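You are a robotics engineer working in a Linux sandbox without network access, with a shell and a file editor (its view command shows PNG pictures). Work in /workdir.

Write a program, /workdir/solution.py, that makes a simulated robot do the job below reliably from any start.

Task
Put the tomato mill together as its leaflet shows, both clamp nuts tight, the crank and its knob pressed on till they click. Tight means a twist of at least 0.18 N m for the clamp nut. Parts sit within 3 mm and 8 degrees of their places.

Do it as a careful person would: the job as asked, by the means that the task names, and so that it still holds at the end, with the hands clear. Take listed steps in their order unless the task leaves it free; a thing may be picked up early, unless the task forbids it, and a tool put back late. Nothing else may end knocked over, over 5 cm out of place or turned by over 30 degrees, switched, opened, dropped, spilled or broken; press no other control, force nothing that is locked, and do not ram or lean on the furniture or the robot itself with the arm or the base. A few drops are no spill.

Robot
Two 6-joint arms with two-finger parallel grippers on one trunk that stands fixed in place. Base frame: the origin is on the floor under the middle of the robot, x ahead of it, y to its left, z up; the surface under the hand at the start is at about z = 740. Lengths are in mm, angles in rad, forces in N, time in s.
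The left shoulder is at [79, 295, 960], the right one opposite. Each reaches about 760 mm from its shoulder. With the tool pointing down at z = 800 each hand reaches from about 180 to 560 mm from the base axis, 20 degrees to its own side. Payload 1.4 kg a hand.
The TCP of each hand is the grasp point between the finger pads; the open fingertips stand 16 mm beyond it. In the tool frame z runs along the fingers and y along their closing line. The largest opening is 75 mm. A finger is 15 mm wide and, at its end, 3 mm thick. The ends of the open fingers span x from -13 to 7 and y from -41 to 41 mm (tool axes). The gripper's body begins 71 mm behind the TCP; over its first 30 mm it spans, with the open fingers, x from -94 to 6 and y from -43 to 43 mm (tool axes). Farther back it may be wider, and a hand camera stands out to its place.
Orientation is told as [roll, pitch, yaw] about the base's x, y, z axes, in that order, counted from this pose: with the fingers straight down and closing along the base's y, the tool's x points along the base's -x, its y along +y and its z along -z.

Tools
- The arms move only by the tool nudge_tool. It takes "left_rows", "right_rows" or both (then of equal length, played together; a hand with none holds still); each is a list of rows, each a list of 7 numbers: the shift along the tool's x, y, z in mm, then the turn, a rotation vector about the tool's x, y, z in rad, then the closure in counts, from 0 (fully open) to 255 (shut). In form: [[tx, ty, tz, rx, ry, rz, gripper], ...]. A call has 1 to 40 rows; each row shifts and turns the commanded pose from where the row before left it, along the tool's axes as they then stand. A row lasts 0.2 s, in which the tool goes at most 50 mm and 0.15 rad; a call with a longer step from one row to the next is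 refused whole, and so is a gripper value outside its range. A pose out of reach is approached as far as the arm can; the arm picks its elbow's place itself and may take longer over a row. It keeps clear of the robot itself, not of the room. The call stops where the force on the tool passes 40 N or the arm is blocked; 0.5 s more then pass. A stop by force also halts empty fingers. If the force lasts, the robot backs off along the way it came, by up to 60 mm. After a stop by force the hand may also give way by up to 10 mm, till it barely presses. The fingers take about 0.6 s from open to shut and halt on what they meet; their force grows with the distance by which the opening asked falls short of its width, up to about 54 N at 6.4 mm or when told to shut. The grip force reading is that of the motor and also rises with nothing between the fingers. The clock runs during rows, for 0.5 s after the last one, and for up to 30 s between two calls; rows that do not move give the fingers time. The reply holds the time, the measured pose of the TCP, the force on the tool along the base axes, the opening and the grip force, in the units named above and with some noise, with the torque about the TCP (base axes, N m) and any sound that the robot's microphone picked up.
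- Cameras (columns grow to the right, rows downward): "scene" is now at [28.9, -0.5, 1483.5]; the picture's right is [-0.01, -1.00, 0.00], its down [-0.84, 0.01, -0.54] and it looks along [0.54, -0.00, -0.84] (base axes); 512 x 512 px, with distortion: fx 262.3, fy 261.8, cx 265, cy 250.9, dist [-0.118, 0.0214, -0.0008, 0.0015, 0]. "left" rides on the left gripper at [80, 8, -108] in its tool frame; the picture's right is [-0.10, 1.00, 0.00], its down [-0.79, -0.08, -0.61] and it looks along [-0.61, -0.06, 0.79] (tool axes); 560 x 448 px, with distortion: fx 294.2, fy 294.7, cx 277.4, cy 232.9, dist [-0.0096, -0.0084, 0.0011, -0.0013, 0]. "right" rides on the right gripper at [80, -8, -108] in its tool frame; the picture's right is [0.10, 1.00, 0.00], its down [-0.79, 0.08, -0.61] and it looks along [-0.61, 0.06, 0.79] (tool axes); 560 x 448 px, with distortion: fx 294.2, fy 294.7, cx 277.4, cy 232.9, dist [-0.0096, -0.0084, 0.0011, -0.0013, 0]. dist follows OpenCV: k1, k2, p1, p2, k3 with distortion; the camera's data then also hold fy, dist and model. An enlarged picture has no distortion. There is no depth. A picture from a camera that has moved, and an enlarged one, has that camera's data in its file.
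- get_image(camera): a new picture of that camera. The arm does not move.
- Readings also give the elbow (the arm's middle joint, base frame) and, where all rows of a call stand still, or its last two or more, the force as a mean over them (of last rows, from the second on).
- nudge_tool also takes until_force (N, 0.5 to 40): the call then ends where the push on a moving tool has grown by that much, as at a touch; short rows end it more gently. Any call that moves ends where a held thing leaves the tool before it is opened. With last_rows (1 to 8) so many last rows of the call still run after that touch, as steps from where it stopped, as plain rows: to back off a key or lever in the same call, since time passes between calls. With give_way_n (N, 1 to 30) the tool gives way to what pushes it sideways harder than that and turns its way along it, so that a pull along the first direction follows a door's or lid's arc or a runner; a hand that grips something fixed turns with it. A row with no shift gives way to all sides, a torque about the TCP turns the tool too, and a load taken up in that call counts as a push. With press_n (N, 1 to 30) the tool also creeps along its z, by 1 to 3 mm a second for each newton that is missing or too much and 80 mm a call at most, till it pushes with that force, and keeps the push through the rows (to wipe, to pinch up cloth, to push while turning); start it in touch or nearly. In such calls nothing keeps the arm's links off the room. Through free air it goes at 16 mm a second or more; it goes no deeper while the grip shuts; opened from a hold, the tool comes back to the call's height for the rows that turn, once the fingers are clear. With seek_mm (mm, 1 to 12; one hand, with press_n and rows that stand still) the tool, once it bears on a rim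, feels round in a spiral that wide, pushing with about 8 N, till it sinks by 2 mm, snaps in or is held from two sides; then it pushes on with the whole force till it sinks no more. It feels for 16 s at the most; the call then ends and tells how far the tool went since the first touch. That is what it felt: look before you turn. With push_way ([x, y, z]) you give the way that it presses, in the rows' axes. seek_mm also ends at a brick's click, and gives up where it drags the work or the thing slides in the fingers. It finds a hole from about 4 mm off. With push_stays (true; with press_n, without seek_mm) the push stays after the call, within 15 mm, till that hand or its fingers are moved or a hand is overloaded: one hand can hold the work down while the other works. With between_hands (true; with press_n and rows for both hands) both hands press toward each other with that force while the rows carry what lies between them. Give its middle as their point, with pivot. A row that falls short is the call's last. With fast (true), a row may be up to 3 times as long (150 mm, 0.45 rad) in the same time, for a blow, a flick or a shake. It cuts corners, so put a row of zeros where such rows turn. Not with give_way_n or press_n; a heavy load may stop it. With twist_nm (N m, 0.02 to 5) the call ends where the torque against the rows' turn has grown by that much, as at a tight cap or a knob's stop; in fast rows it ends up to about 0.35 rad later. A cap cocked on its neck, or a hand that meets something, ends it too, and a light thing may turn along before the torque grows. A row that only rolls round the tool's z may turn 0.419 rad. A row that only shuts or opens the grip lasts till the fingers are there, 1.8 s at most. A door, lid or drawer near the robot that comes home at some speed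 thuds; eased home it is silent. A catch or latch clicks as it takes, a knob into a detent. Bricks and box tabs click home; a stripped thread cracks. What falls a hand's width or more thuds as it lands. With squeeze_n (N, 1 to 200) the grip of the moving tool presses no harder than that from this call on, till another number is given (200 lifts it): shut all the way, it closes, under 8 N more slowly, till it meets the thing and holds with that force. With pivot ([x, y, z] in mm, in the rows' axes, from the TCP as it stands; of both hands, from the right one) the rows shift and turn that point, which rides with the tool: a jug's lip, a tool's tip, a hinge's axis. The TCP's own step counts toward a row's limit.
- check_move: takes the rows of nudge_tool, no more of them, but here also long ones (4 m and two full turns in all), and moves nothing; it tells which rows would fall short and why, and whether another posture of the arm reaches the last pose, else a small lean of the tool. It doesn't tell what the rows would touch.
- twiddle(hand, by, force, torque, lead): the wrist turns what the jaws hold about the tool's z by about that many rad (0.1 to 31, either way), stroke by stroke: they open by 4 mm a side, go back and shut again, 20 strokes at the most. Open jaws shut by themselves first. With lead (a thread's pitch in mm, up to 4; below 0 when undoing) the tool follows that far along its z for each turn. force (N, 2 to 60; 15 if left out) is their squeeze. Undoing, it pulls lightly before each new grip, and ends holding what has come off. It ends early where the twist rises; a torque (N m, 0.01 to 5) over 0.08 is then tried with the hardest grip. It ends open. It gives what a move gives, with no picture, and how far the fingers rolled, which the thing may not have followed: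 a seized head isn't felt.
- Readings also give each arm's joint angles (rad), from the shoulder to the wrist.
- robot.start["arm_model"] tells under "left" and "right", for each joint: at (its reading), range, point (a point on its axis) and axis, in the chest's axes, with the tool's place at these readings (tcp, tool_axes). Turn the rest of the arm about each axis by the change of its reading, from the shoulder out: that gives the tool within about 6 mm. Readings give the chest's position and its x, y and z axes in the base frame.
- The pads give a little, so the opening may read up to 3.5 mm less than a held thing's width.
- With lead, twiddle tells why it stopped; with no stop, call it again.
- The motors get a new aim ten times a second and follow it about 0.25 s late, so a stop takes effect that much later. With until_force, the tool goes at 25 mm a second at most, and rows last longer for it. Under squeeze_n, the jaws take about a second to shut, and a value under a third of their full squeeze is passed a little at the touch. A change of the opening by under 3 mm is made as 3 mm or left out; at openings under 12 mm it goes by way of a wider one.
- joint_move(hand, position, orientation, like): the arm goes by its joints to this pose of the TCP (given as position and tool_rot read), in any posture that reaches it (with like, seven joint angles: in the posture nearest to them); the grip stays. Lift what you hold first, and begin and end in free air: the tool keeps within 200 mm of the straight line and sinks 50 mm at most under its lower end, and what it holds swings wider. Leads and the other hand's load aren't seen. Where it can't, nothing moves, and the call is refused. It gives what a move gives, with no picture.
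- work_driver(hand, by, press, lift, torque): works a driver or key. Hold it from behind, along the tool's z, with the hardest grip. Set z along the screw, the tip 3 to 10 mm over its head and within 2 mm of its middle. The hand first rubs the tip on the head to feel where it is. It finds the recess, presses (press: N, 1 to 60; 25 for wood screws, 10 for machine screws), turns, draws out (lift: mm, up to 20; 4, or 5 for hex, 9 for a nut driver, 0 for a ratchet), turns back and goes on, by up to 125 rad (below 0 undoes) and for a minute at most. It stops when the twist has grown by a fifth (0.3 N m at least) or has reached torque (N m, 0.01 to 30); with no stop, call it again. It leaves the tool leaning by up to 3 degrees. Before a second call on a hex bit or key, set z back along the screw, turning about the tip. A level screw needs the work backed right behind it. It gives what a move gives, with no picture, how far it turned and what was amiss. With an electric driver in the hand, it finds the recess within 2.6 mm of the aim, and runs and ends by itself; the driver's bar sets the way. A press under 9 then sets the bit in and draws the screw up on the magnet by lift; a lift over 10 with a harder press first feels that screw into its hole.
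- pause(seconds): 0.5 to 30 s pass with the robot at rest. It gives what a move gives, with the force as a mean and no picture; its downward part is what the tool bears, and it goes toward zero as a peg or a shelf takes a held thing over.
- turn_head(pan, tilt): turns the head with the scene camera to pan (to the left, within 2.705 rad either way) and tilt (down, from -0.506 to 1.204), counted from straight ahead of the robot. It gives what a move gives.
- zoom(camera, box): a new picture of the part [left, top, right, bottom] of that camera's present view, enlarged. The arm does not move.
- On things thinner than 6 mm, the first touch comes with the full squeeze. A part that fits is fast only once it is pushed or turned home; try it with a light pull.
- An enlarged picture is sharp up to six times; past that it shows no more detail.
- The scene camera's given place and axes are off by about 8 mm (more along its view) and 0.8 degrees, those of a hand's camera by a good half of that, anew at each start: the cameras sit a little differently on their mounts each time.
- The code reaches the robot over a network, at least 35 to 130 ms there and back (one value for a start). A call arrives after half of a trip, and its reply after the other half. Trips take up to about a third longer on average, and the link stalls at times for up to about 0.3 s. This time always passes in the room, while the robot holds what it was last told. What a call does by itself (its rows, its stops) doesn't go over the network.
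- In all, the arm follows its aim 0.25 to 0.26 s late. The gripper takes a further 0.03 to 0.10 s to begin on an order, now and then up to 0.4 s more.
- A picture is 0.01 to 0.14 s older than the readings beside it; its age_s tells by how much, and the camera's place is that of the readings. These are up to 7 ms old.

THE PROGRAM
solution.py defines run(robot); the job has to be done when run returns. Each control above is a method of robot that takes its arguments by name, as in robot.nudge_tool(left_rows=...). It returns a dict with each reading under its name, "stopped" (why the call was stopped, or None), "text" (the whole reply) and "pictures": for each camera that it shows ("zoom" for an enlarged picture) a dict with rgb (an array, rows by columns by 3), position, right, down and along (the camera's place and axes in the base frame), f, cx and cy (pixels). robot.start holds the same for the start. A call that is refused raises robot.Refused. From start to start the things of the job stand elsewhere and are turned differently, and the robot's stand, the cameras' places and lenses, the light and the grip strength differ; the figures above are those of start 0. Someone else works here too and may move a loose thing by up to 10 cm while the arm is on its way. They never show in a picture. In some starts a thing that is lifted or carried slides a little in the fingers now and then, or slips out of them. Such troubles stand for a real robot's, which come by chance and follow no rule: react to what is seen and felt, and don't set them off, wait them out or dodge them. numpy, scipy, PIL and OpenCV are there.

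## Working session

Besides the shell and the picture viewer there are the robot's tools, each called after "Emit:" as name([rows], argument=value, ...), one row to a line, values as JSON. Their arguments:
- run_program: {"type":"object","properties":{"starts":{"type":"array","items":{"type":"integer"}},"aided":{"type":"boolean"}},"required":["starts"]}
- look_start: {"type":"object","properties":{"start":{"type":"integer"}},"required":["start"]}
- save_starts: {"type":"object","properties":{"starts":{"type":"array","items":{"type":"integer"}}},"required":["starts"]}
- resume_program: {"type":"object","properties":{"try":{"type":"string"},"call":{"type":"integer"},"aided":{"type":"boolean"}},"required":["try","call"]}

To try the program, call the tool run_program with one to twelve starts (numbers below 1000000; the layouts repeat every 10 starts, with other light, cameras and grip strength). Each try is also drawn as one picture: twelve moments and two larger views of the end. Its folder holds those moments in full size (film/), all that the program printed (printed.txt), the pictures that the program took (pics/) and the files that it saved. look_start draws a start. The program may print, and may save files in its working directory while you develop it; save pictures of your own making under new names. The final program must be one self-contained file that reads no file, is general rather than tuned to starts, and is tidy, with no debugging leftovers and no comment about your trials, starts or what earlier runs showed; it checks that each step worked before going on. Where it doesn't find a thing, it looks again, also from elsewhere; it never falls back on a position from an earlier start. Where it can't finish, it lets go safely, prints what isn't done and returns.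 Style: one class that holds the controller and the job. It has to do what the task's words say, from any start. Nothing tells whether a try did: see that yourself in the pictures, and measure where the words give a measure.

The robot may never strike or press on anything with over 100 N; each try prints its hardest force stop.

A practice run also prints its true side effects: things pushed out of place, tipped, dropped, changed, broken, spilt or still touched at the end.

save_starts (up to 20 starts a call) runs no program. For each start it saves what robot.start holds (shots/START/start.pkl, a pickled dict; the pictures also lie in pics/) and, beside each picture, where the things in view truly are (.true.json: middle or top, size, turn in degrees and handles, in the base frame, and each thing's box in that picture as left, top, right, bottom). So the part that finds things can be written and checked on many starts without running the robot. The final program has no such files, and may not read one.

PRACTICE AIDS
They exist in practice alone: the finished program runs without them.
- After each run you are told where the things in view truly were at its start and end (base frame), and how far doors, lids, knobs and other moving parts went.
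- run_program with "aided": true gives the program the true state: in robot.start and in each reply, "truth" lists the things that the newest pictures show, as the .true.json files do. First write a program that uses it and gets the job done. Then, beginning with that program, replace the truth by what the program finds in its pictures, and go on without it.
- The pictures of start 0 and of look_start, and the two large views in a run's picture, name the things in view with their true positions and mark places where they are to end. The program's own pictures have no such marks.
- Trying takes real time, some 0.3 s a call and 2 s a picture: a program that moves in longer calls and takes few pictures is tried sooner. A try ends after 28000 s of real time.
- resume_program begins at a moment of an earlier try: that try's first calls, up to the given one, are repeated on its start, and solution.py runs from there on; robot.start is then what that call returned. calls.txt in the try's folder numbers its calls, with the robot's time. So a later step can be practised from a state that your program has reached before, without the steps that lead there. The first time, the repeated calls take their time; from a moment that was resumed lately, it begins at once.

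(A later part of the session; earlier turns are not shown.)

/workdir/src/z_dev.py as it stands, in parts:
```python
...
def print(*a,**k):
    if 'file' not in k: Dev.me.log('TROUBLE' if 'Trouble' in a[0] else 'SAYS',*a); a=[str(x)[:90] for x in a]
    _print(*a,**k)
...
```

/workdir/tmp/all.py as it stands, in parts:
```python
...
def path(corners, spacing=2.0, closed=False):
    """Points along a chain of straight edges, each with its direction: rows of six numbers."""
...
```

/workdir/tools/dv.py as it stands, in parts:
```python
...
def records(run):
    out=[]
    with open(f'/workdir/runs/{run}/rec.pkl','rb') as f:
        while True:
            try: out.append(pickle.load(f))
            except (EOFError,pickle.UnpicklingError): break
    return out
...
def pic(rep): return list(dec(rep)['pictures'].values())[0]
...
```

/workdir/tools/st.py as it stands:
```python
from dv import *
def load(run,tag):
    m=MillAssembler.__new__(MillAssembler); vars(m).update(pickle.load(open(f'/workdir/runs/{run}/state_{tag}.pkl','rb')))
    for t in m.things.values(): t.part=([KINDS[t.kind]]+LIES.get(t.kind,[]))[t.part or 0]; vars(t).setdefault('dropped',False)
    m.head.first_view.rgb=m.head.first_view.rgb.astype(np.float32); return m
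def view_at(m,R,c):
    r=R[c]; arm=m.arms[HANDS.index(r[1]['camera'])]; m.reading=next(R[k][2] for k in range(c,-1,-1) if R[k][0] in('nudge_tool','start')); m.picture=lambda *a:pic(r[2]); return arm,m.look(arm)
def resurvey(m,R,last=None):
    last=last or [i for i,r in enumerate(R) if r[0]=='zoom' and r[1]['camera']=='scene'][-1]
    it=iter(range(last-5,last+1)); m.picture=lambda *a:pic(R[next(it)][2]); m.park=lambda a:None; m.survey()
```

Emit:
run_program(starts=[70,71,72,73,74,75,76,77,78,79], aided=true)

```text
start 70: the program ran to its end; ended at 887 s after 566 calls; force stops 0; side effects: none; picture: runs/030_start70/film.png
truly, at the start (base frame, mm): tomato mill bowl middle [571.0, 99.0, 805.0], turned -87.0 degrees; sieve disc middle [446.0, -146.0, 751.0], turned 96.0 degrees; mill paddle middle [654.0, -129.0, 789.0], turned 101.0 degrees; bridge bar middle [514.0, -254.0, 754.0], turned 5.0 degrees; bearing bush middle [421.0, -44.0, 748.0], turned 143.0 degrees; clamp nut middle [367.0, 111.0, 747.0], turned -132.0 degrees; clamp nut middle [289.0, 160.0, 747.0], turned -60.0 degrees; mill crank middle [288.0, 251.0, 753.0], turned -73.0 degrees; crank knob middle [387.0, 245.0, 760.0], turned -6.0 degrees; wooden rest middle [514.0, -254.0, 746.0], turned 5.0 degrees; mozzarella slice middle [457.0, 378.0, 754.0], turned -90.0 degrees; sausage slice middle [523.0, 378.0, 754.0], turned -53.0 degrees; mozzarella slice middle [460.0, 442.0, 754.0], turned 90.0 degrees
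truly, at the end (base frame, mm): tomato mill bowl middle [441.0, 8.0, 805.0], turned -179.0 degrees; sieve disc middle [391.0, 7.0, 794.0], turned 120.0 degrees; mill paddle middle [390.0, 7.0, 834.0], turned -177.0 degrees; bridge bar middle [391.0, 8.0, 855.0], turned 91.0 degrees; bearing bush middle [391.0, 7.0, 858.0], turned -147.0 degrees; clamp nut middle [388.0, 104.0, 865.0], turned 77.0 degrees; clamp nut middle [393.0, -90.0, 865.0], turned -180.0 degrees; mill crank middle [363.0, 5.0, 883.0], turned -177.0 degrees; crank knob middle [335.0, 4.0, 896.0], turned -45.0 degrees; mozzarella slice middle [460.0, 442.0, 754.0], turned 90.0 degrees; mozzarella slice middle [457.0, 378.0, 754.0], turned -90.0 degrees; tomato half middle [526.0, 442.0, 756.0], turned 127.0 degrees; sausage slice middle [523.0, 378.0, 754.0], turned -53.0 degrees; prep board middle [557.0, 410.0, 744.0], turned -90.0 degrees; wooden rest middle [514.0, -254.0, 746.0], turned 5.0 degrees; tomato half middle [592.0, 442.0, 756.0], turned 164.0 degrees
Trouble: there is no way to bring the disc within reach.
The tomato mill is assembled.

start 71: the program ran to its end; ended at 943 s after 610 calls; force stops 0; side effects: none; picture: runs/030_start71/film.png
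truly, at the start (base frame, mm): tomato mill bowl middle [565.0, -22.0, 805.0], turned -88.0 degrees; sieve disc middle [353.0, -139.0, 751.0], turned 116.0 degrees; mill paddle middle [538.0, -247.0, 789.0], turned 84.0 degrees; bridge bar middle [568.0, -345.0, 754.0], turned 7.0 degrees; bearing bush middle [405.0, -15.0, 748.0], turned -21.0 degrees; clamp nut middle [656.0, 172.0, 747.0], turned 141.0 degrees; clamp nut middle [446.0, 154.0, 747.0], turned -166.0 degrees; mill crank middle [354.0, 222.0, 753.0], turned 169.0 degrees; crank knob middle [360.0, 104.0, 760.0], turned 58.0 degrees; mozzarella slice middle [460.0, 342.0, 754.0], turned 90.0 degrees; mozzarella slice middle [457.0, 278.0, 754.0], turned -90.0 degrees; tomato half middle [526.0, 342.0, 756.0], turned 127.0 degrees; pizza base middle [557.0, 565.0, 761.0], turned -90.0 degrees; sausage slice middle [523.0, 278.0, 754.0], turned -53.0 degrees; round board middle [557.0, 565.0, 746.0], turned 90.0 degrees; wooden rest middle [568.0, -345.0, 746.0], turned 7.0 degrees
truly, at the end (base frame, mm): tomato mill bowl middle [446.0, 10.0, 805.0], turned -179.0 degrees; sieve disc middle [396.0, 10.0, 794.0], turned 146.0 degrees; mill paddle middle [396.0, 10.0, 834.0], turned -178.0 degrees; bridge bar middle [396.0, 11.0, 855.0], turned 91.0 degrees; bearing bush middle [396.0, 10.0, 858.0], turned -4.0 degrees; clamp nut middle [395.0, 107.0, 865.0], turned -98.0 degrees; clamp nut middle [397.0, -87.0, 865.0], turned 106.0 degrees; mill crank middle [369.0, 10.0, 883.0], turned -179.0 degrees; crank knob middle [340.0, 9.0, 896.0], turned 38.0 degrees; mozzarella slice middle [460.0, 342.0, 754.0], turned 90.0 degrees; mozzarella slice middle [457.0, 278.0, 754.0], turned -90.0 degrees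; tomato half middle [526.0, 342.0, 756.0], turned 127.0 degrees; sausage slice middle [523.0, 278.0, 754.0], turned -53.0 degrees; pizza base middle [557.0, 565.0, 761.0], turned -90.0 degrees; round board middle [557.0, 565.0, 746.0], turned 90.0 degrees; wooden rest middle [568.0, -345.0, 746.0], turned 7.0 degrees
The tomato mill is assembled.

start 72: the program ran to its end; ended at 936 s after 582 calls; force stops 0; side effects: none; picture: runs/030_start72/film.png
truly, at the start (base frame, mm): tomato mill bowl middle [588.0, -84.0, 805.0], turned -86.0 degrees; sieve disc middle [398.0, -287.0, 751.0], turned 98.0 degrees; mill paddle middle [599.0, -290.0, 789.0], turned -1.0 degrees; bridge bar middle [542.0, -385.0, 754.0], turned -1.0 degrees; bearing bush middle [378.0, -44.0, 748.0], turned 45.0 degrees; clamp nut middle [309.0, -75.0, 747.0], turned 28.0 degrees; clamp nut middle [475.0, 127.0, 747.0], turned 161.0 degrees; mill crank middle [618.0, 133.0, 753.0], turned -30.0 degrees; crank knob middle [374.0, 198.0, 760.0], turned 27.0 degrees; mozzarella slice middle [457.0, 228.0, 754.0], turned -90.0 degrees; mozzarella slice middle [460.0, 292.0, 754.0], turned 90.0 degrees; wooden rest middle [542.0, -385.0, 746.0], turned -1.0 degrees; tomato half middle [526.0, 292.0, 756.0], turned 127.0 degrees; prep board middle [557.0, 260.0, 744.0], turned -90.0 degrees
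truly, at the end (base frame, mm): tomato mill bowl middle [446.0, -1.0, 805.0], turned 180.0 degrees; sieve disc middle [396.0, 0.0, 794.0], turned 139.0 degrees; mill paddle middle [395.0, 0.0, 834.0], turned 0.0 degrees; bridge bar middle [395.0, 0.0, 855.0], turned 90.0 degrees; bearing bush middle [395.0, 0.0, 858.0], turned 45.0 degrees; clamp nut middle [395.0, -98.0, 865.0], turned -94.0 degrees; clamp nut middle [395.0, 96.0, 865.0], turned 44.0 degrees; mill crank middle [368.0, 0.0, 883.0], turned 180.0 degrees; crank knob middle [339.0, 0.0, 896.0], turned -2.0 degrees; mozzarella slice middle [460.0, 292.0, 754.0], turned 90.0 degrees; mozzarella slice middle [457.0, 228.0, 754.0], turned -90.0 degrees; pizza base middle [557.0, 515.0, 761.0], turned -90.0 degrees; tomato half middle [526.0, 292.0, 756.0], turned 127.0 degrees; wooden rest middle [542.0, -385.0, 746.0], turned -1.0 degrees; round board middle [557.0, 515.0, 746.0], turned 90.0 degrees; sausage slice middle [523.0, 228.0, 754.0], turned -53.0 degrees
The tomato mill is assembled.

start 73: the program crashed; ended at 1 s after 4 calls; force stops 0; side effects: none; picture: runs/030_start73/film.png
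truly, at the start (base frame, mm): tomato mill bowl middle [582.0, 24.0, 805.0], turned -90.0 degrees; sieve disc middle [356.0, -114.0, 751.0], turned -100.0 degrees; mill paddle middle [651.0, -195.0, 789.0], turned 110.0 degrees; bridge bar middle [456.0, -231.0, 754.0], turned -6.0 degrees; bearing bush middle [392.0, 41.0, 748.0], turned 104.0 degrees; clamp nut middle [420.0, -17.0, 747.0], turned 80.0 degrees; clamp nut middle [503.0, 220.0, 747.0], turned -34.0 degrees; mill crank middle [579.0, 225.0, 753.0], turned -80.0 degrees; crank knob middle [410.0, 213.0, 760.0], turned 64.0 degrees; wooden rest middle [456.0, -231.0, 746.0], turned -6.0 degrees; mozzarella slice middle [507.0, 328.0, 754.0], turned -90.0 degrees; mozzarella slice middle [510.0, 392.0, 754.0], turned 90.0 degrees; sausage slice middle [573.0, 328.0, 754.0], turned -53.0 degrees
truly, at the end (base frame, mm): tomato mill bowl middle [582.0, 24.0, 805.0], turned -90.0 degrees; sieve disc middle [356.0, -114.0, 751.0], turned -100.0 degrees; mill paddle middle [651.0, -195.0, 789.0], turned 110.0 degrees; bridge bar middle [456.0, -231.0, 754.0], turned -6.0 degrees; bearing bush middle [392.0, 41.0, 748.0], turned 104.0 degrees; clamp nut middle [420.0, -17.0, 747.0], turned 80.0 degrees; clamp nut middle [503.0, 220.0, 747.0], turned -34.0 degrees; mill crank middle [579.0, 225.0, 753.0], turned -80.0 degrees; crank knob middle [410.0, 213.0, 760.0], turned 64.0 degrees; wooden rest middle [456.0, -231.0, 746.0], turned -6.0 degrees; mozzarella slice middle [507.0, 328.0, 754.0], turned -90.0 degrees; mozzarella slice middle [510.0, 392.0, 754.0], turned 90.0 degrees; sausage slice middle [573.0, 328.0, 754.0], turned -53.0 degrees
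Trouble: the left hand can't reach [ 292.  160. 1030.].
EXC ad.first_view; keep=v.rgb; v.rgb=keep.astype(np.float16)
                              ^^^
Traceback (most recent call last):
  File "solution.py", line 1944, in run
    m.truth(); m.dump('end')
               ~~~~~~^^^^^^^
  File "solution.py", line 1868, in dump
    v=s.head.first_view; keep=v.rgb; v.rgb=keep.astype(np.float16)
                              ^^^^^
AttributeError: 'NoneType' object has no attribute 'rgb'

start 74: the program ran to its end; ended at 860 s after 538 calls; force stops 0; side effects: none; picture: runs/030_start74/film.png
truly, at the start (base frame, mm): tomato mill bowl middle [513.0, 34.0, 805.0], turned -88.0 degrees; sieve disc middle [336.0, -206.0, 751.0], turned 138.0 degrees; mill paddle middle [559.0, -204.0, 789.0], turned 93.0 degrees; bridge bar middle [625.0, -310.0, 754.0], turned 11.0 degrees; bearing bush middle [362.0, 132.0, 748.0], turned 27.0 degrees; clamp nut middle [261.0, 101.0, 747.0], turned 179.0 degrees; clamp nut middle [329.0, -12.0, 747.0], turned 25.0 degrees; mill crank middle [530.0, 234.0, 753.0], turned 95.0 degrees; crank knob middle [425.0, 242.0, 760.0], turned 149.0 degrees; wooden rest middle [625.0, -310.0, 746.0], turned 11.0 degrees; mozzarella slice middle [457.0, 328.0, 754.0], turned -90.0 degrees
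truly, at the end (base frame, mm): tomato mill bowl middle [435.0, -3.0, 805.0], turned 179.0 degrees; sieve disc middle [385.0, -2.0, 794.0], turned 159.0 degrees; mill paddle middle [385.0, -2.0, 834.0], turned -179.0 degrees; bridge bar middle [385.0, -2.0, 855.0], turned 89.0 degrees; bearing bush middle [384.0, -2.0, 858.0], turned 19.0 degrees; clamp nut middle [384.0, -100.0, 865.0], turned 33.0 degrees; clamp nut middle [386.0, 94.0, 865.0], turned -14.0 degrees; mill crank middle [357.0, -3.0, 883.0], turned -178.0 degrees; crank knob middle [329.0, -4.0, 896.0], turned 109.0 degrees; mozzarella slice middle [460.0, 392.0, 754.0], turned 90.0 degrees; mozzarella slice middle [457.0, 328.0, 754.0], turned -90.0 degrees; tomato half middle [526.0, 392.0, 756.0], turned 127.0 degrees; sausage slice middle [523.0, 328.0, 754.0], turned -53.0 degrees; prep board middle [557.0, 360.0, 744.0], turned -90.0 degrees; tomato half middle [592.0, 392.0, 756.0], turned 164.0 degrees; pizza base middle [557.0, 615.0, 761.0], turned -90.0 degrees
The tomato mill is assembled.

start 75: the program ran to its end; ended at 951 s after 607 calls; force stops 0; side effects: none; picture: runs/030_start75/film.png
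truly, at the start (base frame, mm): tomato mill bowl middle [582.0, 74.0, 805.0], turned -90.0 degrees; sieve disc middle [497.0, -145.0, 751.0], turned -3.0 degrees; mill paddle middle [642.0, -142.0, 789.0], turned 105.0 degrees; bridge bar middle [528.0, -260.0, 754.0], turned 12.0 degrees; bearing bush middle [326.0, 221.0, 748.0], turned 157.0 degrees; clamp nut middle [426.0, -23.0, 747.0], turned -63.0 degrees; clamp nut middle [554.0, 261.0, 747.0], turned 21.0 degrees; mill crank middle [321.0, 142.0, 753.0], turned 41.0 degrees; crank knob middle [435.0, 239.0, 760.0], turned 33.0 degrees; wooden rest middle [528.0, -260.0, 746.0], turned 12.0 degrees; mozzarella slice middle [507.0, 378.0, 754.0], turned -90.0 degrees; mozzarella slice middle [510.0, 442.0, 754.0], turned 90.0 degrees
truly, at the end (base frame, mm): tomato mill bowl middle [446.0, 16.0, 805.0], turned -179.0 degrees; sieve disc middle [395.0, 16.0, 794.0], turned 10.0 degrees; mill paddle middle [396.0, 16.0, 834.0], turned 180.0 degrees; bridge bar middle [395.0, 16.0, 855.0], turned 91.0 degrees; bearing bush middle [395.0, 16.0, 858.0], turned 127.0 degrees; clamp nut middle [397.0, -82.0, 865.0], turned -172.0 degrees; clamp nut middle [394.0, 112.0, 865.0], turned -43.0 degrees; mill crank middle [369.0, 16.0, 883.0], turned -180.0 degrees; crank knob middle [340.0, 16.0, 896.0], turned -7.0 degrees; mozzarella slice middle [510.0, 442.0, 754.0], turned 90.0 degrees; mozzarella slice middle [507.0, 378.0, 754.0], turned -90.0 degrees; tomato half middle [576.0, 442.0, 756.0], turned 127.0 degrees; sausage slice middle [573.0, 378.0, 754.0], turned -53.0 degrees; wooden rest middle [528.0, -260.0, 746.0], turned 12.0 degrees; prep board middle [607.0, 410.0, 744.0], turned -90.0 degrees
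Trouble: the fingers missed the disc.
The tomato mill is assembled.

start 76: the program ran to its end; ended at 921 s after 605 calls; force stops 0; side effects: none; picture: runs/030_start76/film.png
truly, at the start (base frame, mm): tomato mill bowl middle [561.0, -28.0, 805.0], turned -91.0 degrees; sieve disc middle [321.0, -267.0, 751.0], turned 54.0 degrees; mill paddle middle [579.0, -245.0, 789.0], turned -15.0 degrees; bridge bar middle [554.0, -357.0, 754.0], turned 7.0 degrees; bearing bush middle [374.0, -96.0, 748.0], turned 47.0 degrees; clamp nut middle [433.0, 182.0, 747.0], turned -14.0 degrees; clamp nut middle [332.0, 168.0, 747.0], turned 14.0 degrees; mill crank middle [549.0, 188.0, 753.0], turned 138.0 degrees; crank knob middle [361.0, 38.0, 760.0], turned -49.0 degrees; mozzarella slice middle [457.0, 278.0, 754.0], turned -90.0 degrees; mozzarella slice middle [460.0, 342.0, 754.0], turned 90.0 degrees; sausage slice middle [523.0, 278.0, 754.0], turned -53.0 degrees; wooden rest middle [554.0, -357.0, 746.0], turned 7.0 degrees
truly, at the end (base frame, mm): tomato mill bowl middle [445.0, 8.0, 805.0], turned 180.0 degrees; sieve disc middle [395.0, 8.0, 794.0], turned 84.0 degrees; mill paddle middle [395.0, 8.0, 834.0], turned -2.0 degrees; bridge bar middle [395.0, 7.0, 855.0], turned 90.0 degrees; bearing bush middle [394.0, 8.0, 858.0], turned -41.0 degrees; clamp nut middle [395.0, -89.0, 865.0], turned -100.0 degrees; clamp nut middle [395.0, 105.0, 865.0], turned -143.0 degrees; mill crank middle [367.0, 7.0, 883.0], turned -179.0 degrees; crank knob middle [339.0, 7.0, 896.0], turned -59.0 degrees; mozzarella slice middle [460.0, 342.0, 754.0], turned 90.0 degrees; mozzarella slice middle [457.0, 278.0, 754.0], turned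 -90.0 degrees; tomato half middle [526.0, 342.0, 756.0], turned 127.0 degrees; sausage slice middle [523.0, 278.0, 754.0], turned -53.0 degrees; pizza base middle [557.0, 565.0, 761.0], turned -90.0 degrees; wooden rest middle [554.0, -357.0, 746.0], turned 7.0 degrees; round board middle [557.0, 565.0, 746.0], turned 90.0 degrees
The tomato mill is assembled.

start 77: the program ran to its end; ended at 973 s after 607 calls; force stops 0; side effects: none; picture: runs/030_start77/film.png
truly, at the start (base frame, mm): tomato mill bowl middle [532.0, 74.0, 805.0], turned -90.0 degrees; sieve disc middle [460.0, -149.0, 751.0], turned 1.0 degrees; mill paddle middle [594.0, -140.0, 789.0], turned 94.0 degrees; bridge bar middle [503.0, -265.0, 754.0], turned -6.0 degrees; bearing bush middle [330.0, 104.0, 748.0], turned -74.0 degrees; clamp nut middle [645.0, 276.0, 747.0], turned -99.0 degrees; clamp nut middle [575.0, 254.0, 747.0], turned 171.0 degrees; mill crank middle [464.0, 294.0, 753.0], turned -28.0 degrees; crank knob middle [375.0, 231.0, 760.0], turned 8.0 degrees; wooden rest middle [503.0, -265.0, 746.0], turned -6.0 degrees; mozzarella slice middle [457.0, 378.0, 754.0], turned -90.0 degrees; mozzarella slice middle [460.0, 442.0, 754.0], turned 90.0 degrees; tomato half middle [526.0, 442.0, 756.0], turned 127.0 degrees
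truly, at the end (base frame, mm): tomato mill bowl middle [450.0, 12.0, 805.0], turned -179.0 degrees; sieve disc middle [400.0, 11.0, 794.0], turned 13.0 degrees; mill paddle middle [400.0, 11.0, 834.0], turned -178.0 degrees; bridge bar middle [400.0, 11.0, 855.0], turned 91.0 degrees; bearing bush middle [399.0, 11.0, 858.0], turned -79.0 degrees; clamp nut middle [402.0, -85.0, 865.0], turned 178.0 degrees; clamp nut middle [398.0, 109.0, 865.0], turned 43.0 degrees; mill crank middle [372.0, 10.0, 883.0], turned -178.0 degrees; crank knob middle [344.0, 9.0, 896.0], turned -31.0 degrees; mozzarella slice middle [460.0, 442.0, 754.0], turned 90.0 degrees; mozzarella slice middle [457.0, 378.0, 754.0], turned -90.0 degrees; tomato half middle [526.0, 442.0, 756.0], turned 127.0 degrees; sausage slice middle [523.0, 378.0, 754.0], turned -53.0 degrees; prep board middle [557.0, 410.0, 744.0], turned -90.0 degrees; wooden rest middle [503.0, -265.0, 746.0], turned -6.0 degrees; tomato half middle [592.0, 442.0, 756.0], turned 164.0 degrees
Trouble: the fingers missed the paddle.
The tomato mill is assembled.

start 78: the program ran to its end; ended at 992 s after 599 calls; force stops 0; side effects: none; picture: runs/030_start78/film.png
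truly, at the start (base frame, mm): tomato mill bowl middle [546.0, 24.0, 805.0], turned -98.0 degrees; sieve disc middle [305.0, -207.0, 751.0], turned 6.0 degrees; mill paddle middle [651.0, -219.0, 789.0], turned -1.0 degrees; bridge bar middle [500.0, -315.0, 754.0], turned -10.0 degrees; bearing bush middle [367.0, 46.0, 748.0], turned 6.0 degrees; clamp nut middle [349.0, 98.0, 747.0], turned 57.0 degrees; clamp nut middle [382.0, -113.0, 747.0], turned -53.0 degrees; mill crank middle [603.0, 228.0, 753.0], turned -39.0 degrees; crank knob middle [269.0, 97.0, 760.0], turned -65.0 degrees; mozzarella slice middle [457.0, 328.0, 754.0], turned -90.0 degrees; wooden rest middle [500.0, -315.0, 746.0], turned -10.0 degrees; sausage slice middle [523.0, 328.0, 754.0], turned -53.0 degrees; mozzarella slice middle [460.0, 392.0, 754.0], turned 90.0 degrees
truly, at the end (base frame, mm): tomato mill bowl middle [451.0, 3.0, 805.0], turned 180.0 degrees; sieve disc middle [401.0, 4.0, 794.0], turned 7.0 degrees; mill paddle middle [402.0, 3.0, 834.0], turned 1.0 degrees; bridge bar middle [401.0, 2.0, 855.0], turned 90.0 degrees; bearing bush middle [402.0, 3.0, 858.0], turned 72.0 degrees; clamp nut middle [401.0, 100.0, 865.0], turned -35.0 degrees; clamp nut middle [401.0, -94.0, 865.0], turned -100.0 degrees; mill crank middle [375.0, 3.0, 883.0], turned -180.0 degrees; crank knob middle [346.0, 3.0, 896.0], turned -94.0 degrees; mozzarella slice middle [460.0, 392.0, 754.0], turned 90.0 degrees; mozzarella slice middle [457.0, 328.0, 754.0], turned -90.0 degrees; tomato half middle [526.0, 392.0, 756.0], turned 127.0 degrees; sausage slice middle [523.0, 328.0, 754.0], turned -53.0 degrees; wooden rest middle [500.0, -315.0, 746.0], turned -10.0 degrees; prep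 board middle [557.0, 360.0, 744.0], turned -90.0 degrees; tomato half middle [592.0, 392.0, 756.0], turned 164.0 degrees
Trouble: the fingers missed the paddle.
The tomato mill is assembled.

start 79: the program ran to its end; ended at 1655 s after 711 calls; force stops 0; side effects: none; picture: runs/030_start79/film.png
truly, at the start (base frame, mm): tomato mill bowl middle [532.0, 24.0, 805.0], turned -90.0 degrees; sieve disc middle [343.0, -8.0, 751.0], turned -178.0 degrees; mill paddle middle [525.0, -206.0, 789.0], turned -8.0 degrees; bridge bar middle [496.0, -324.0, 754.0], turned -3.0 degrees; bearing bush middle [388.0, 170.0, 748.0], turned -128.0 degrees; clamp nut middle [624.0, 254.0, 747.0], turned 15.0 degrees; clamp nut middle [339.0, 222.0, 747.0], turned -80.0 degrees; mill crank middle [463.0, 213.0, 753.0], turned -29.0 degrees; crank knob middle [622.0, -160.0, 760.0], turned -121.0 degrees; mozzarella slice middle [457.0, 328.0, 754.0], turned -90.0 degrees; mozzarella slice middle [460.0, 392.0, 754.0], turned 90.0 degrees; sausage slice middle [523.0, 328.0, 754.0], turned -53.0 degrees; tomato half middle [526.0, 392.0, 756.0], turned 127.0 degrees; wooden rest middle [496.0, -324.0, 746.0], turned -3.0 degrees; prep board middle [557.0, 360.0, 744.0], turned -90.0 degrees; sausage slice middle [589.0, 328.0, 754.0], turned -16.0 degrees
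truly, at the end (base frame, mm): tomato mill bowl middle [458.0, 7.0, 805.0], turned -178.0 degrees; sieve disc middle [408.0, 5.0, 794.0], turned 144.0 degrees; mill paddle middle [408.0, 5.0, 834.0], turned 2.0 degrees; bridge bar middle [408.0, 3.0, 855.0], turned 93.0 degrees; bearing bush middle [408.0, 4.0, 858.0], turned -115.0 degrees; clamp nut middle [412.0, -93.0, 865.0], turned -102.0 degrees; clamp nut middle [404.0, 101.0, 865.0], turned 163.0 degrees; mill crank middle [502.0, 245.0, 749.0], turned 95.0 degrees; crank knob middle [622.0, -160.0, 760.0], turned -121.0 degrees; mozzarella slice middle [460.0, 392.0, 754.0], turned 90.0 degrees; mozzarella slice middle [457.0, 328.0, 754.0], turned -90.0 degrees; wooden rest middle [496.0, -324.0, 746.0], turned -3.0 degrees; tomato half middle [526.0, 392.0, 756.0], turned 127.0 degrees; sausage slice middle [523.0, 328.0, 754.0], turned -53.0 degrees; prep board middle [557.0, 360.0, 744.0], turned -90.0 degrees; tomato half middle [592.0, 392.0, 756.0], turned 164.0 degrees
Trouble: the left hand was stopped in row 5 (left hand): the held thing left the tool; the
Trouble: the crank isn't to be found.
Trouble: the crank isn't to be found.
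Trouble: the crank isn't to be found.
Trouble: the crank isn't to be found.
Trouble: the crank isn't to be found.
Trouble: the crank isn't to be found.
Trouble: the crank isn't to be found.
Not fitted: crank, knob.
```

```bash
cd /workdir; tools/t 030; grep -h TRUTH runs/030_start79/log.txt | tail -1 | tr ';' '\n' | grep crank; grep -n "FOUND\|SURVEY" runs/030_start79/log.txt | tail -12 | cut -c1-330; cat runs/030_start73/log.txt | head -20 | cut -c1-200
```

```text
030_start70 | 42 nutL | 57 bushR !!76 there is no way to bring the disc within reach.!! | 87 PULL | 101 discR -1 ok | 131 paddleR -2 ok | 164 barR -2 ok | 200 bushR 19 s1+ -0 ok | 233 nutL | 250 nutR 6 T T ok 40.0 | 367 nutL 12 s1+ 6 T T ok 39.8 | 481 crankL 1 snap ok | 521 knobL 0 snap ok END t887 r2218
030_start71 | 42 discR | 60 knobL | 79 bushR | 104 PULL | 118 discR -1 ok | 151 paddleR -0 ok | 185 barR 16 s1+ 0 ok | 226 bushR 8 s1+ 0 ok | 261 nutL | 280 nutR 6 T T ok 39.7 | 398 nutL | 414 nutL 6 T T ok 39.7 | 528 crankL 0 snap ok | 569 knobL 2 snap ok END t943 r2333
030_start72 | 42 nutR | 60 bushL | 86 PULL | 98 PULL | 113 discR -0 ok | 146 paddleR -1 ok | 178 barR -1 ok | 221 bushL 19 s1+ 8 s3+ 0 ok | 259 nutR 6 T T ok 39.8 | 368 nutL 6 T T ok 39.8 | 481 crankL | 500 crankL 1 snap ok | 540 knobL 1 snap ok END t936 r2413
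030_start73 !!2 the left hand can't reach [ 292. 160. 1030.].!!
030_start74 | 42 nutL | 59 bushL | 81 PULL | 95 discR -1 ok | 126 paddleR -1 ok | 160 barR -1 ok | 195 bushL 1 ok | 228 nutR 6 T T ok 40.0 | 344 nutL 12 s1+ 6 T T ok 39.7 | 456 crankL 1 snap ok | 498 knobL 1 snap ok END t860 r2186
030_start75 | 42 nutR | 67 PULL | 81 discR !!92 the fingers missed the disc.!! | 103 discR -0 ok | 135 paddleR -2 ok | 173 barR 16 s3- -2 ok | 219 bushL 8 s1+ 0 ok | 252 nutR 6 T T ok 39.6 | 366 nutL 7 T T ok 39.9 | 488 crankL 14 s1+ 2 snap ok | 541 knobL 21 s3- 2 snap ok END t951 r2450
030_start76 | 42 knobL | 58 bushR | 84 PULL | 97 discR 0 ok | 129 paddleR -0 ok | 166 barR 21 s3- 2 s1- ok | 218 bushR -0 ok | 249 nutL | 264 nutL 6 T T ok 39.8 | 382 nutL | 401 nutR 6 T T ok 39.6 | 508 crankL | 525 crankL 0 snap ok | 561 knobL 1 snap ok END t921 r2211
030_start77 | 42 bushL | 60 discR | 84 PULL | 96 discR -1 ok | 125 paddleR !!132 the fingers missed the paddle.!! | 143 paddleR -2 ok | 182 barR -1 ok | 218 bushL 20 s1+ 9 s3+ 2 ok | 258 nutL | 275 nutL 6 T T ok 40.0 | 397 nutL | 416 nutR 6 T T ok 39.6 | 528 crankL 2 snap ok | 565 knobL 1 snap ok END t973 r2422
030_start78 | 42 nutL | 60 bushL | 75 nutR | 101 PULL | 114 discR 0 ok | 144 paddleR !!154 the fingers missed the paddle.!! | 165 paddleR -0 ok | 197 barR 17 s2+ 0 ok | 241 bushL 0 ok | 274 nutL 6 T T ok 40.1 | 391 nutR 6 T T ok 39.6 | 505 crankL 1 snap ok | 547 knobR 21 s1+ 2 snap ok END t992 r2493
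030_start79 | 42 discR | 67 PULL | 81 discR -0 ok | 111 paddleR 0 ok | 146 barR -0 ok | 178 bushL 19 s1+ 8 s2+ 1 ok | 219 nutL | 233 nutL 6 T T ok 39.8 | 348 nutL | 367 nutR 6 T T ok 39.7 | 482 crankL !!495 SLIP!! !!525 the crank isn't to be found.!! !!555 the crank isn't to be found.!! !!585 the crank isn't to be found.!! !!615 the crank isn't to be found.!! !!645 the crank isn't to be found.!! !!675 the crank isn't to be found.!! !!705 the crank isn't to be found.!! END t1655 r3434
 crank [502 245] y95 t90 z[738 760]
693:656 t1404 r3067 SURVEY bowl [403.3 2.5 740.7] y-87.3 l0.0; disc [403.7 3.6 783.7] y92.7 l0.0; paddle [402.2 2.0 786.7] y-176.8 l0.0; bar [403.2 1.2 853.2] y-87.3 l0.0; bush [403.0 2.2 850.2] y102.8 l0.0; nut 1 [399.3 99.0 858.2] y27.4 l0.0; nut 2 [406.7 -95.3 858.2] y32.1 l0.0; crank [665.6 10.7 740.0] y173.9 l0.0; knob [617
696:659 t1422 r3096 FOUND crank [576 756 -79 101] None lie 0 []
702:665 t1445 r3131 FOUND crank [415 595 180 360] None lie 0 []
705:668 t1462 r3159 FOUND crank [417 597 127 307] None lie 0 []
708:671 t1480 r3187 FOUND crank [442 622 -29 151] None lie 0 []
712:675 t1504 r3221 FOUND crank [442 622 -149 31] None lie 0 []
720:686 t1527 r3259 SURVEY bowl [403.3 2.5 740.7] y-87.3 l0.0; disc [403.7 3.6 783.7] y92.7 l0.0; paddle [402.2 2.0 786.7] y-176.8 l0.0; bar [403.2 1.2 853.2] y-87.3 l0.0; bush [403.0 2.2 850.2] y102.8 l0.0; nut 1 [399.3 99.0 858.2] y27.4 l0.0; nut 2 [406.7 -95.3 858.2] y32.1 l0.0; crank [665.6 10.8 740.0] y174.1 l0.0; knob [617
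723:689 t1546 r3288 FOUND crank [576 756 -79 101] None lie 0 []
729:695 t1568 r3325 FOUND crank [415 595 180 360] None lie 0 []
732:698 t1588 r3353 FOUND crank [417 597 127 307] None lie 0 []
735:701 t1606 r3381 FOUND crank [442 622 -29 151] None lie 0 []
739:705 t1629 r3415 FOUND crank [442 622 -149 31] None lie 0 []
2 t1 r2 TROUBLE Trouble: the left hand can't reach [ 292.  160. 1030.].
3 t1 r3 TRUTH bowl [582 24] y-90 t0 z[740 870]; disc [356 -114] y-100 t0 z[740 763]; paddle [651 -195] y110 t0 z[740 837]; bar [456 -231] y-6 t0 z[752 757]; bush [392 41] y104 t0 z[740 757]; nut [420 
3 t1 r3 Traceback (most recent call last):
  File "solution.py", line 1942, in run
    try: m.assemble()
         ~~~~~~~~~~^^
  File "solution.py", line 1823, in assemble
    if self.persist(self.get_ready):
       ~~~~~~~~~~~~^^^^^^^^^^^^^^^^
  File "solution.py", line 1814, in persist
    self.recover()
    ~~~~~~~~~~~~^^
  File "solution.py", line 1920, in recover
    s.truth(); s.dump('rec%d'%s.robot.n); super().recover()
               ~~~~~~^^^^^^^^^^^^^^^^^^^
  File "solution.py", line 1868, in dump
    v=s.head.first_view; keep=v.rgb; v.rgb=keep.astype(np.float16)
                              ^^^^^
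AttributeError: 'NoneType' object has no attribute 'rgb'
```

```bash
cd /workdir && cat tools/dv.py && cat > tmp/w3.py <<'E'
import sys; sys.path.insert(0,'tools')
from st import *
R=records('030_start79')
for c in (495,665,668): print(c,R[c][0],R[c][1] if R[c][0]=='zoom' else '')
cv2.imwrite('tmp/a.png',np.hstack([cv2.resize(pic(R[c][2])['rgb'][...,::-1],(700,560)) for c in (665,668)]))
R=records('030_start73'); s=R[0][2]; print({k:v for k,v in s.items() if k.startswith('left')})
E
python3 tmp/w3.py; tools/l 030_start79 482 497
```

```text
import glob, pickle, sys, json, time
import numpy as np, cv2
from PIL import Image
np.set_printoptions(precision=2, suppress=True, linewidth=200)
_s=''.join(open(_f).read() for _f in sorted(glob.glob('/workdir/src/[a-y]_*.py'))); open('/workdir/tmp/all.py','w').write(_s); exec(compile(_s,'/workdir/tmp/all.py','exec'))
def draw(view,items,size=480,margin=25,box=None):
    P=[project(view,outline(f,p,view.pose[:3,3],c[0] if c else ())[0]) for f,p,*c in items]
    if box is None:
        A=np.vstack(P); H,W=view.clear.shape; A=A[(A>0).all(1)&(A<[W,H]).all(1)]
        if not len(A): A=np.array([[0,0],[W,H]])
        lo,hi=A.min(0)-margin,A.max(0)+margin
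    else: lo,hi=np.array(box[:2],float),np.array(box[2:],float)
    k=size/(hi-lo).max(); o=(lo+hi)/2-size/2/k
    im=cv2.warpAffine(np.clip(view.rgb,0,255).astype(np.uint8),np.array([[k,0,-o[0]*k],[0,k,-o[1]*k]]),(size,size),flags=cv2.INTER_CUBIC)
    for p,col in zip(P,[(0,255,0),(0,120,255),(255,255,0),(255,0,255),(0,255,255)]*5):
        for u in (p-o)*k:
            if np.abs(u).max()<1e4: cv2.circle(im,(int(u[0]*16),int(u[1]*16)),10,col,-1,cv2.LINE_AA,4)
    return im
def label(im,t):
    cv2.putText(im,t,(3,13),0,.42,(0,0,0),3); cv2.putText(im,t,(3,13),0,.42,(255,255,0),1); return im
def save(ims,cols,f='/workdir/tmp/a.png'):
    ims=list(ims)
    while len(ims)%cols: ims.append(ims[0]*0)
    Image.fromarray(np.vstack([np.hstack(ims[i:i+cols]) for i in range(0,len(ims),cols)])).save(f)
def records(run):
    out=[]
    with open(f'/workdir/runs/{run}/rec.pkl','rb') as f:
        while True:
            try: out.append(pickle.load(f))
            except (EOFError,pickle.UnpicklingError): break
    return out
def dec(rep):
    return dict(rep,pictures={k:dict(v,rgb=cv2.imdecode(v['rgb'],1)) for k,v in rep['pictures'].items()})
def pic(rep): return list(dec(rep)['pictures'].values())[0]
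def truth_poses(T):
    out=[]
    for t in T:
        n=t['name'].split()[-1]
        if n not in KINDS: continue
        a=t['yaw']*DEG; d=np.array([np.cos(a),np.sin(a),0]); c=np.array([*t['centre'][:2],t['foot_top_z'][0]])
        if n=='crank': c=c-28.3*d
        if n=='bowl': c=c+51*d; a+=np.pi/2
        out.append((n,upright(c,a)))
    return out
495 nudge_tool 
665 zoom {'camera': 'left', 'box': [157, 0, 412, 204]}
668 zoom {'camera': 'left', 'box': [160, 0, 413, 202]}
{'left_position': [292.5, 159.8, 1030.0], 'left_tool_rot': [0.005, 0.004, -0.005], 'left_ft_force': [0.1, -0.3, -0.4], 'left_moment': [0.0, -0.02, -0.05], 'left_gripper_width': 74.9, 'left_grasp_force': 0.0, 'left_joint angles': [0.471, 0.168, 0.0, 1.445, 1.534, 1.574, 0.468], 'left_elbow': [116.9, 271.2, 1220.0]}
482 t772 TRUTH bowl [458 7] y-178 t0 z[740 870]; nut [412 -93] y-102 t0 z[858 873]; nut [404 101] y163 t0 z[858 873];
482 t772 STATE nut2 call 482
482 t772 PICK crank left [434.5 222.7 740.0] y-29.6 l0.0 tool [434.5 222.7 764.0] y10.4 l0.0 goal [403.6 3.1 869.7] y-176.7 l0.0 cost 16.3
483 t776 mv17 r [261.7 -455.5 999.8] y-28.3 l0.2 lag [-11.7 5.5 0.2] F [2.3 -2.1 0.7] Fm [] w 41.5 
484 t777 grip l [396.1 142.8 894.2] y-87.6 l34.3 lag [1.6 -1.8 3.3] F [-0.8 0.5 -0.3] Fm [-1.6 0.2 -0.5] w 42.8 
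485 t781 mv18 l [432.9 220.7 822.1] y9.6 l0.3 lag [1.6 2.0 0.9] F [-1.4 -0.1 0.4] Fm [] w 42.8 
486 t781 learn (44, 0.04, '[0.02 -0.59 0.14 -0.04 -0.08 -0.07]')
486 t781 fit crank [435.0 224.9 740.0] y-29.4 l0.0 share 0.55 n158
487 t783 mv3 l [435.2 226.3 791.0] y11.0 l0.3 lag [1.3 0.6 -1.1] F [0.3 -0.6 0.3] Fm [] w 42.8 
488 t784 mv4 l [433.2 225.3 762.4] y11.0 l0.6 lag [3.2 0.2 2.0] F [-0.7 0.2 1.2] Fm [] w 42.8 
489 t785 mv1 l [437.8 225.0 763.7] y10.9 l0.4 lag [0.2 0.2 2.1] F [3.5 -0.2 -0.3] Fm [] w 42.8 
490 t786 mv1 l [435.3 225.2 762.9] y10.5 l0.1 lag [0.1 -0.1 3.2] F [1.6 -0.6 0.4] Fm [] w 42.8 
491 t787 mv1 l [434.3 225.3 762.4] y10.5 l0.3 lag [0.9 -0.4 4.7] F [0.9 -0.1 -0.3] Fm [] w 42.8 
492 t788 mv1 l [433.2 225.3 763.0] y10.5 l0.2 lag [2.7 -0.8 5.5] F [-2.6 0.0 0.3] Fm [] w 42.8 
493 t788 grip l [433.1 224.8 763.9] y10.5 l0.1 lag [2.7 -0.3 4.6] F [0.8 0.9 0.2] Fm [0.6 -0.1 -0.6] w 21.6 
494 t790 mv6 l [427.8 225.6 800.2] y10.5 l0.8 lag [5.3 -0.7 8.7] F [-1.8 0.7 -0.1] Fm [] w 21.6 
495 t792 mv28 l [429.9 219.7 926.9] y5.6 l0.4 lag [0.0 0.0 0.0] F [-2.3 0.6 -1.0] Fm [] w 0.0 {'stopped': 'stopped in row 5 (left hand): the held thing left the tool; the
495 t792 TROUBLE Trouble: the left hand was stopped in row 5 (left hand): the held thing left the tool; the commanded pose is now the measured one.
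496 t792 TRUTH bowl [458 7] y-178 t0 z[740 870]; disc [408 5] y144 t0 z[783 806]; paddle [408 5] y2 t0 z[786 883]; bar [408 3] y93 t0 z[853 858]; bush [408 4] y-115 t0 z[
496 t792 STATE rec496 call 496
497 t793 mv1 l [430.2 219.9 926.9] y5.7 l0.2 lag [-0.3 -0.2 0.0] F [-0.4 0.0 0.4] Fm [0.5 0.1 0.2] w 0.0 
```

View /workdir/tmp/a.png

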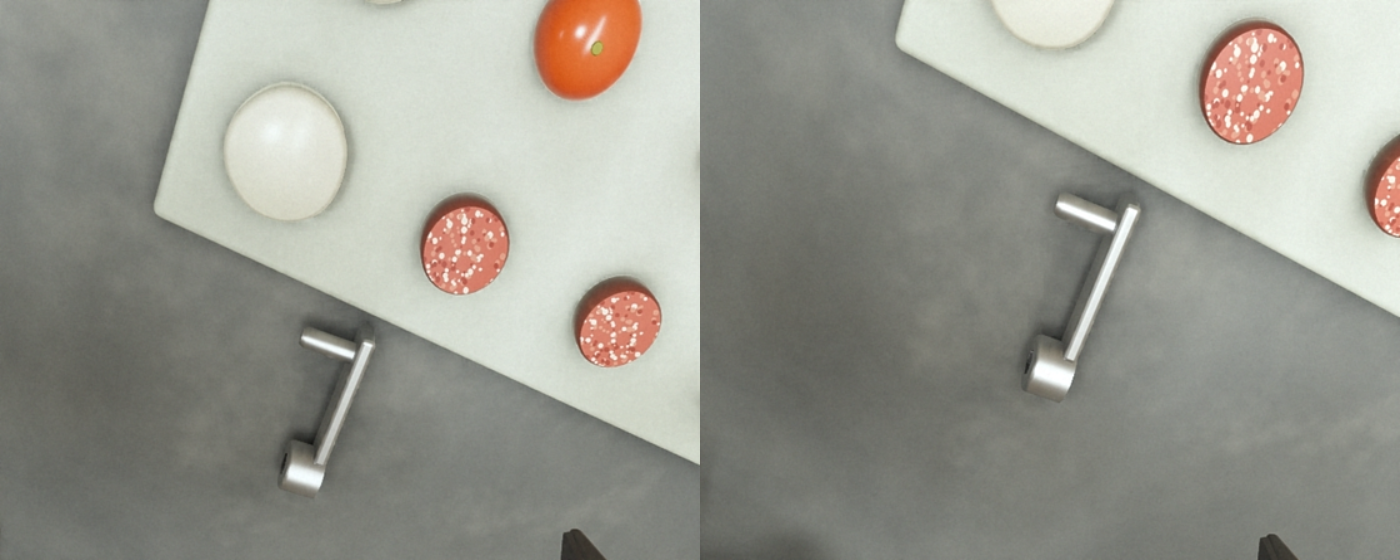

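```bash
cd /workdir && cat src/b_edges.py
```

```text
# ---------------------------------------------------------------- outlines and their fit to a picture

def path(corners, spacing=2.0, closed=False):
    """Points along a chain of straight edges, each with its direction: rows of six numbers."""
    corners = np.array(list(corners) + list(corners[:1]) * closed, float)
    run = np.r_[0, np.cumsum(np.linalg.norm(np.diff(corners, axis=0), axis=1))]
    count = max(2, int(round(run[-1] / spacing)))
    at = (np.arange(count) + 0.5) * run[-1] / count
    edge = np.searchsorted(run, at) - 1
    direction = unit(np.diff(corners, axis=0))[edge]
    return np.hstack([corners[edge] + direction * (at - run[edge])[:, None], direction])


def ring(radius, z, x=0.0, count=None):
    """Points on a level circle, whose radius may be a function of the angle."""
    count = count or int(np.clip(radius * 3 + 12, 16, 100))

    def at(angle):
        r = radius(angle) if callable(radius) else radius
        return np.c_[x + r * np.cos(angle), r * np.sin(angle), np.full(count, z)]

    angles = (np.arange(count) + 0.5) * 2 * np.pi / count
    return np.hstack([at(angles), unit(at(angles + 1e-3) - at(angles - 1e-3))])


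def hexagon(radius, z, spacing=1.0):
    return path([(radius * np.cos(a), radius * np.sin(a), z) for a in np.arange(6) * 60 * DEG], spacing, True)


def rectangle(x0, x1, half_width, z, spacing=2.0):
    return path([(x0, -half_width, z), (x1, -half_width, z), (x1, half_width, z), (x0, half_width, z)], spacing, True)


def rounded(z, radius, side=1):
    """The profile of an upper edge (or, with side -1, a lower one) that is rounded off."""
    return [(radius * (np.cos(a) - 1), z + side * radius * (np.sin(a) - 1)) for a in np.linspace(0, np.pi / 2, 13)]


def shape(edges=(), posts=(), rims=(), solids=()):
    """What shows of a thing.

    edges: sharp edges.  posts: upright cylinders (x, radius, z0, z1), seen by their two sides.
    rims: bodies seen from above by their silhouettes, each as its plan (anticlockwise) and its profile of (outward, z).
    solids: what hides edges, as (z0, z1, test of x and y).  lie: the pose of all these, if the thing has toppled.
    """
    return SimpleNamespace(edges=list(edges), posts=list(posts), rims=list(rims), solids=list(solids), lie=np.eye(4))


def joined(*shapes):
    return shape(*(sum((getattr(s, kind) for s in shapes), []) for kind in ("edges", "posts", "rims", "solids")))


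def tube(radius, z0, z1, x=0.0, bore=-1.0):
    return z0, z1, lambda u, v: np.abs(np.hypot(u - x, v) - (radius + bore) / 2) < (radius - bore) / 2 - 0.15


def slab(x0, x1, half_width, z0, z1):
    return z0, z1, lambda u, v: (u > x0 + 0.15) & (u < x1 - 0.15) & (np.abs(v) < half_width - 0.15)


def hidden(form, pose, points, eye):
    """Which points a thing at this pose hides from the eye."""
    points, eye = (apply(inverse(pose @ form.lie), place) for place in (points, eye))
    result, rays = np.zeros(len(points), bool), unit(eye - points)
    steep = np.where(np.abs(rays[:, 2:]) < 1e-3, 1e-3, rays[:, 2:])
    for z0, z1, inside in form.solids:
        near, far = np.maximum(np.sort(((z0, z1) - points[:, 2:]) / steep), 0.4).T
        way = near[:, None] + np.outer(np.minimum(far - near, 2.5 * (z1 - z0)), np.linspace(0, 1, int((z1 - z0) / 2) + 2))
        result |= inside(points[:, :1] + rays[:, :1] * way, points[:, 1:2] + rays[:, 1:2] * way).any(1) & (far > near)
    return result


def outline(form, pose, eye, covers=()):
    """World points and directions of the edges that the eye sees; covers are (shape, pose) in front."""
    own = pose @ form.lie
    local = apply(inverse(own), eye)
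    rows = list(form.edges)
    for x, radius, z0, z1 in form.posts:
        away = np.hypot(local[0] - x, local[1])
        if away > 0.12 * abs(local[2]):
            for angle in np.arctan2(local[1], local[0] - x) + np.array([-1, 1]) * np.arccos(min(radius / away, 1)):
                foot = np.array([x + radius * np.cos(angle), radius * np.sin(angle), 0])
                rows.append(path([foot + UP * z0, foot + UP * z1], max(1.0, (z1 - z0) / 20)))
    for plan, profile in form.rims:
        profile, outward = np.array(profile, float), np.cross(plan[:, 3:], UP)
        beyond = ((plan[:, :3] - local) * outward).sum(1)[:, None] + profile[:, 0]
        widest = profile[np.arctan2(beyond, local[2] - profile[:, 1]).argmax(1)]
        rows.append(np.c_[plan[:, :2] + outward[:, :2] * widest[:, :1], widest[:, 1], plan[:, 3:]])
    rows = np.vstack(rows)
    points = apply(own, rows[:, :3])
    seen = ~np.any([hidden(*cover, points, eye) for cover in [(form, pose), *covers]], 0)
    return points[seen], rows[seen, 3:] @ own[:3, :3].T


def in_picture(view, points, directions):
    """Pixels of edge points, and the edges' normals in the picture."""
    pixels = project(view, points)
    along = unit(project(view, points + 0.1 * directions) - pixels)
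    return pixels, along[:, ::-1] * [1, -1]


def edge_image(view):
    """Smoothed brightness and redness, and the slope that noise alone gives them."""
    if "edges" not in view.cache:
        bright = blurred(view.rgb.mean(2), 1.0)
        red = blurred(np.maximum(redness(blurred(view.rgb, 0.7)) - 0.08, 0), 0.8)
        image = np.dstack([22 * np.sqrt(bright + 8), 220 * red])
        slopes = [cv2.Sobel(image, -1, *order, scale=1 / 8) for order in ((1, 0), (0, 1))]
        size = np.sqrt((slopes[0] ** 2 + slopes[1] ** 2).sum(2))[view.clear > 0.5]
        view.cache["edges"] = image, slopes, max(float(np.percentile(size, 40)) if size.size else 1.0, 0.2)
    return view.cache["edges"]


def direction_field(view, sigma):
    """Per pixel, the doubled angle of the edge there, as a vector that is long where the edge is plain."""
    sigma = round(max(sigma, 0.5) * 2) / 2
    if sigma not in view.cache:
        _, (gx, gy), noise = edge_image(view)
        energy = (gx * gx + gy * gy).sum(2)
        scale = view.clear / (0.4 * energy + blurred(energy, 2.0) + (3 * noise) ** 2)
        field = np.dstack([(gx * gx - gy * gy).sum(2) * scale, (2 * gx * gy).sum(2) * scale])
        view.cache[sigma] = blurred(field, sigma) * float(np.hypot(1, sigma / 1.3))
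    return view.cache[sigma]


def match_grid(view, form, pose, reach, step, covers=()):
    """How well the outline meets edges at each level shift within reach: the shifts and their scores."""
    ticks = np.arange(-int(reach / step), int(reach / step) + 1) * step
    shifts = np.stack(np.meshgrid(ticks, ticks, indexing="ij"), -1).reshape(-1, 2)
    points, directions = outline(form, pose, view.pose[:3, 3], covers)
    if len(points) < 5:
        return shifts, np.zeros(len(shifts))
    pixels, normals = in_picture(view, points, directions)
    flow = np.stack([project(view, points + axis) - pixels for axis in np.eye(3)[:2]]).astype(np.float32)
    spots = (shifts.astype(np.float32) @ flow.reshape(2, -1)).reshape(len(shifts), -1, 2) + pixels.astype(np.float32)
    field = direction_field(view, 0.5 * step * pixels_per_mm(view, points.mean(0)))
    doubled = np.c_[normals[:, 0] ** 2 - normals[:, 1] ** 2, 2 * normals[:, 0] * normals[:, 1]].astype(np.float32)
    return shifts, sample(field, spots).reshape(len(shifts), -1) @ doubled.ravel() / len(points)


def best_match(view, form, pose, reach, turns=(0.0,), covers=()):
    """The level shift and the turn about its own axis at which a thing's outline meets the most edges."""
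    step = max(1.5 / pixels_per_mm(view, pose[:3, 3]), reach / 25)
    best, best_score = pose, -1.0
    for turn in turns:
        turned = pose @ upright((0, 0, 0), turn)
        shifts, scores = match_grid(view, form, turned, reach, step, covers)
        if scores.max() > best_score:
            best, best_score = shifted(turned, np.r_[shifts[scores.argmax()], 0]), scores.max()
    return best, best_score


def edges_across(view, pixels, normals, reach):
    """Along each normal: where edges of that direction cross it (in pixels), and how plain they are."""
    _, (gx, gy), noise = edge_image(view)
    ticks = np.arange(-reach - 0.5, reach + 0.6, 0.5)
    along = normals[:, ::-1] * [-1, 1]
    spots = pixels[:, None] + ticks[None, :, None] * normals[:, None]
    sx, sy = (sum(sample(g, spots + side * along[:, None]) for side in (-2, 0, 2)) / 3 for g in (gx, gy))
    across = np.linalg.norm(sx * normals[:, None, :1] + sy * normals[:, None, 1:], axis=2)
    aside = np.linalg.norm(sx * along[:, None, :1] + sy * along[:, None, 1:], axis=2)[:, 1:-1]
    before, here, after = across[:, :-2], across[:, 1:-1], across[:, 2:]
    peak = (here >= before) & (here > after) & (here > 1.5 * noise) & (here > 2.2 * aside)
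    places = ticks[1:-1] + 0.25 * np.clip((after - before) / np.maximum(2 * here - before - after, 1e-6), -1, 1)
    return places, peak * here ** 2 / (here ** 2 + (3 * noise) ** 2), here


def refine(view, form, pose, spread, covers=(), slack=1.0):
    """Draws an outline onto the picture's edges; spread tells how far each of the six freedoms may be off.

    Gives the pose, the share of the outline that lies on edges, the number of its points in sight and the
    covariance of the pose.
    """
    start, spread = pose, np.maximum(np.array(spread, float), 1e-6)
    scale = pixels_per_mm(view, pose[:3, 3])
    fine = max(0.7, 0.16 * scale)
    for width in np.geomspace(max(slack * scale, 1.5 * fine), fine, 5):
        points, directions = outline(form, pose, view.pose[:3, 3], covers)
        pixels, normals = in_picture(view, points, directions)
        seen = sample(view.clear, pixels) > 0.99 if len(points) else np.zeros(0, bool)
        if seen.sum() < 8:
            return SimpleNamespace(pose=start, share=0.0, count=0, covariance=np.diag(spread ** 2))
        points, pixels, normals = points[seen], pixels[seen], normals[seen]
        by_shift = np.stack([((project(view, points + 0.1 * axis) - pixels) * normals).sum(1) * 10
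                             for axis in np.eye(3)], 1)
        jacobian = np.hstack([by_shift, np.cross(points - pose[:3, 3], by_shift)])
        places, plain, steep = edges_across(view, pixels, normals, np.ceil(3.5 * width))
        step, so_far = np.zeros(6), step_between(start, pose)
        for _ in range(4):
            near = plain * np.exp(-0.5 * ((places - (jacobian @ step)[:, None]) / width) ** 2)
            pull = near * np.sqrt(steep)
            aim = (pull * places).sum(1) / (pull.sum(1) + 1e-9)
            weight = near.sum(1) / (near.sum(1) + 0.3) / (1.5 * width) ** 2
            information = jacobian.T @ (jacobian * weight[:, None]) + np.diag(spread ** -2)
            step = np.linalg.solve(information, jacobian.T @ (weight * aim) - so_far / spread ** 2)
        pose = displaced(pose, step)
    return SimpleNamespace(pose=pose, share=float(near.max(1).mean()), count=len(points),
                           covariance=np.linalg.inv(information))
```

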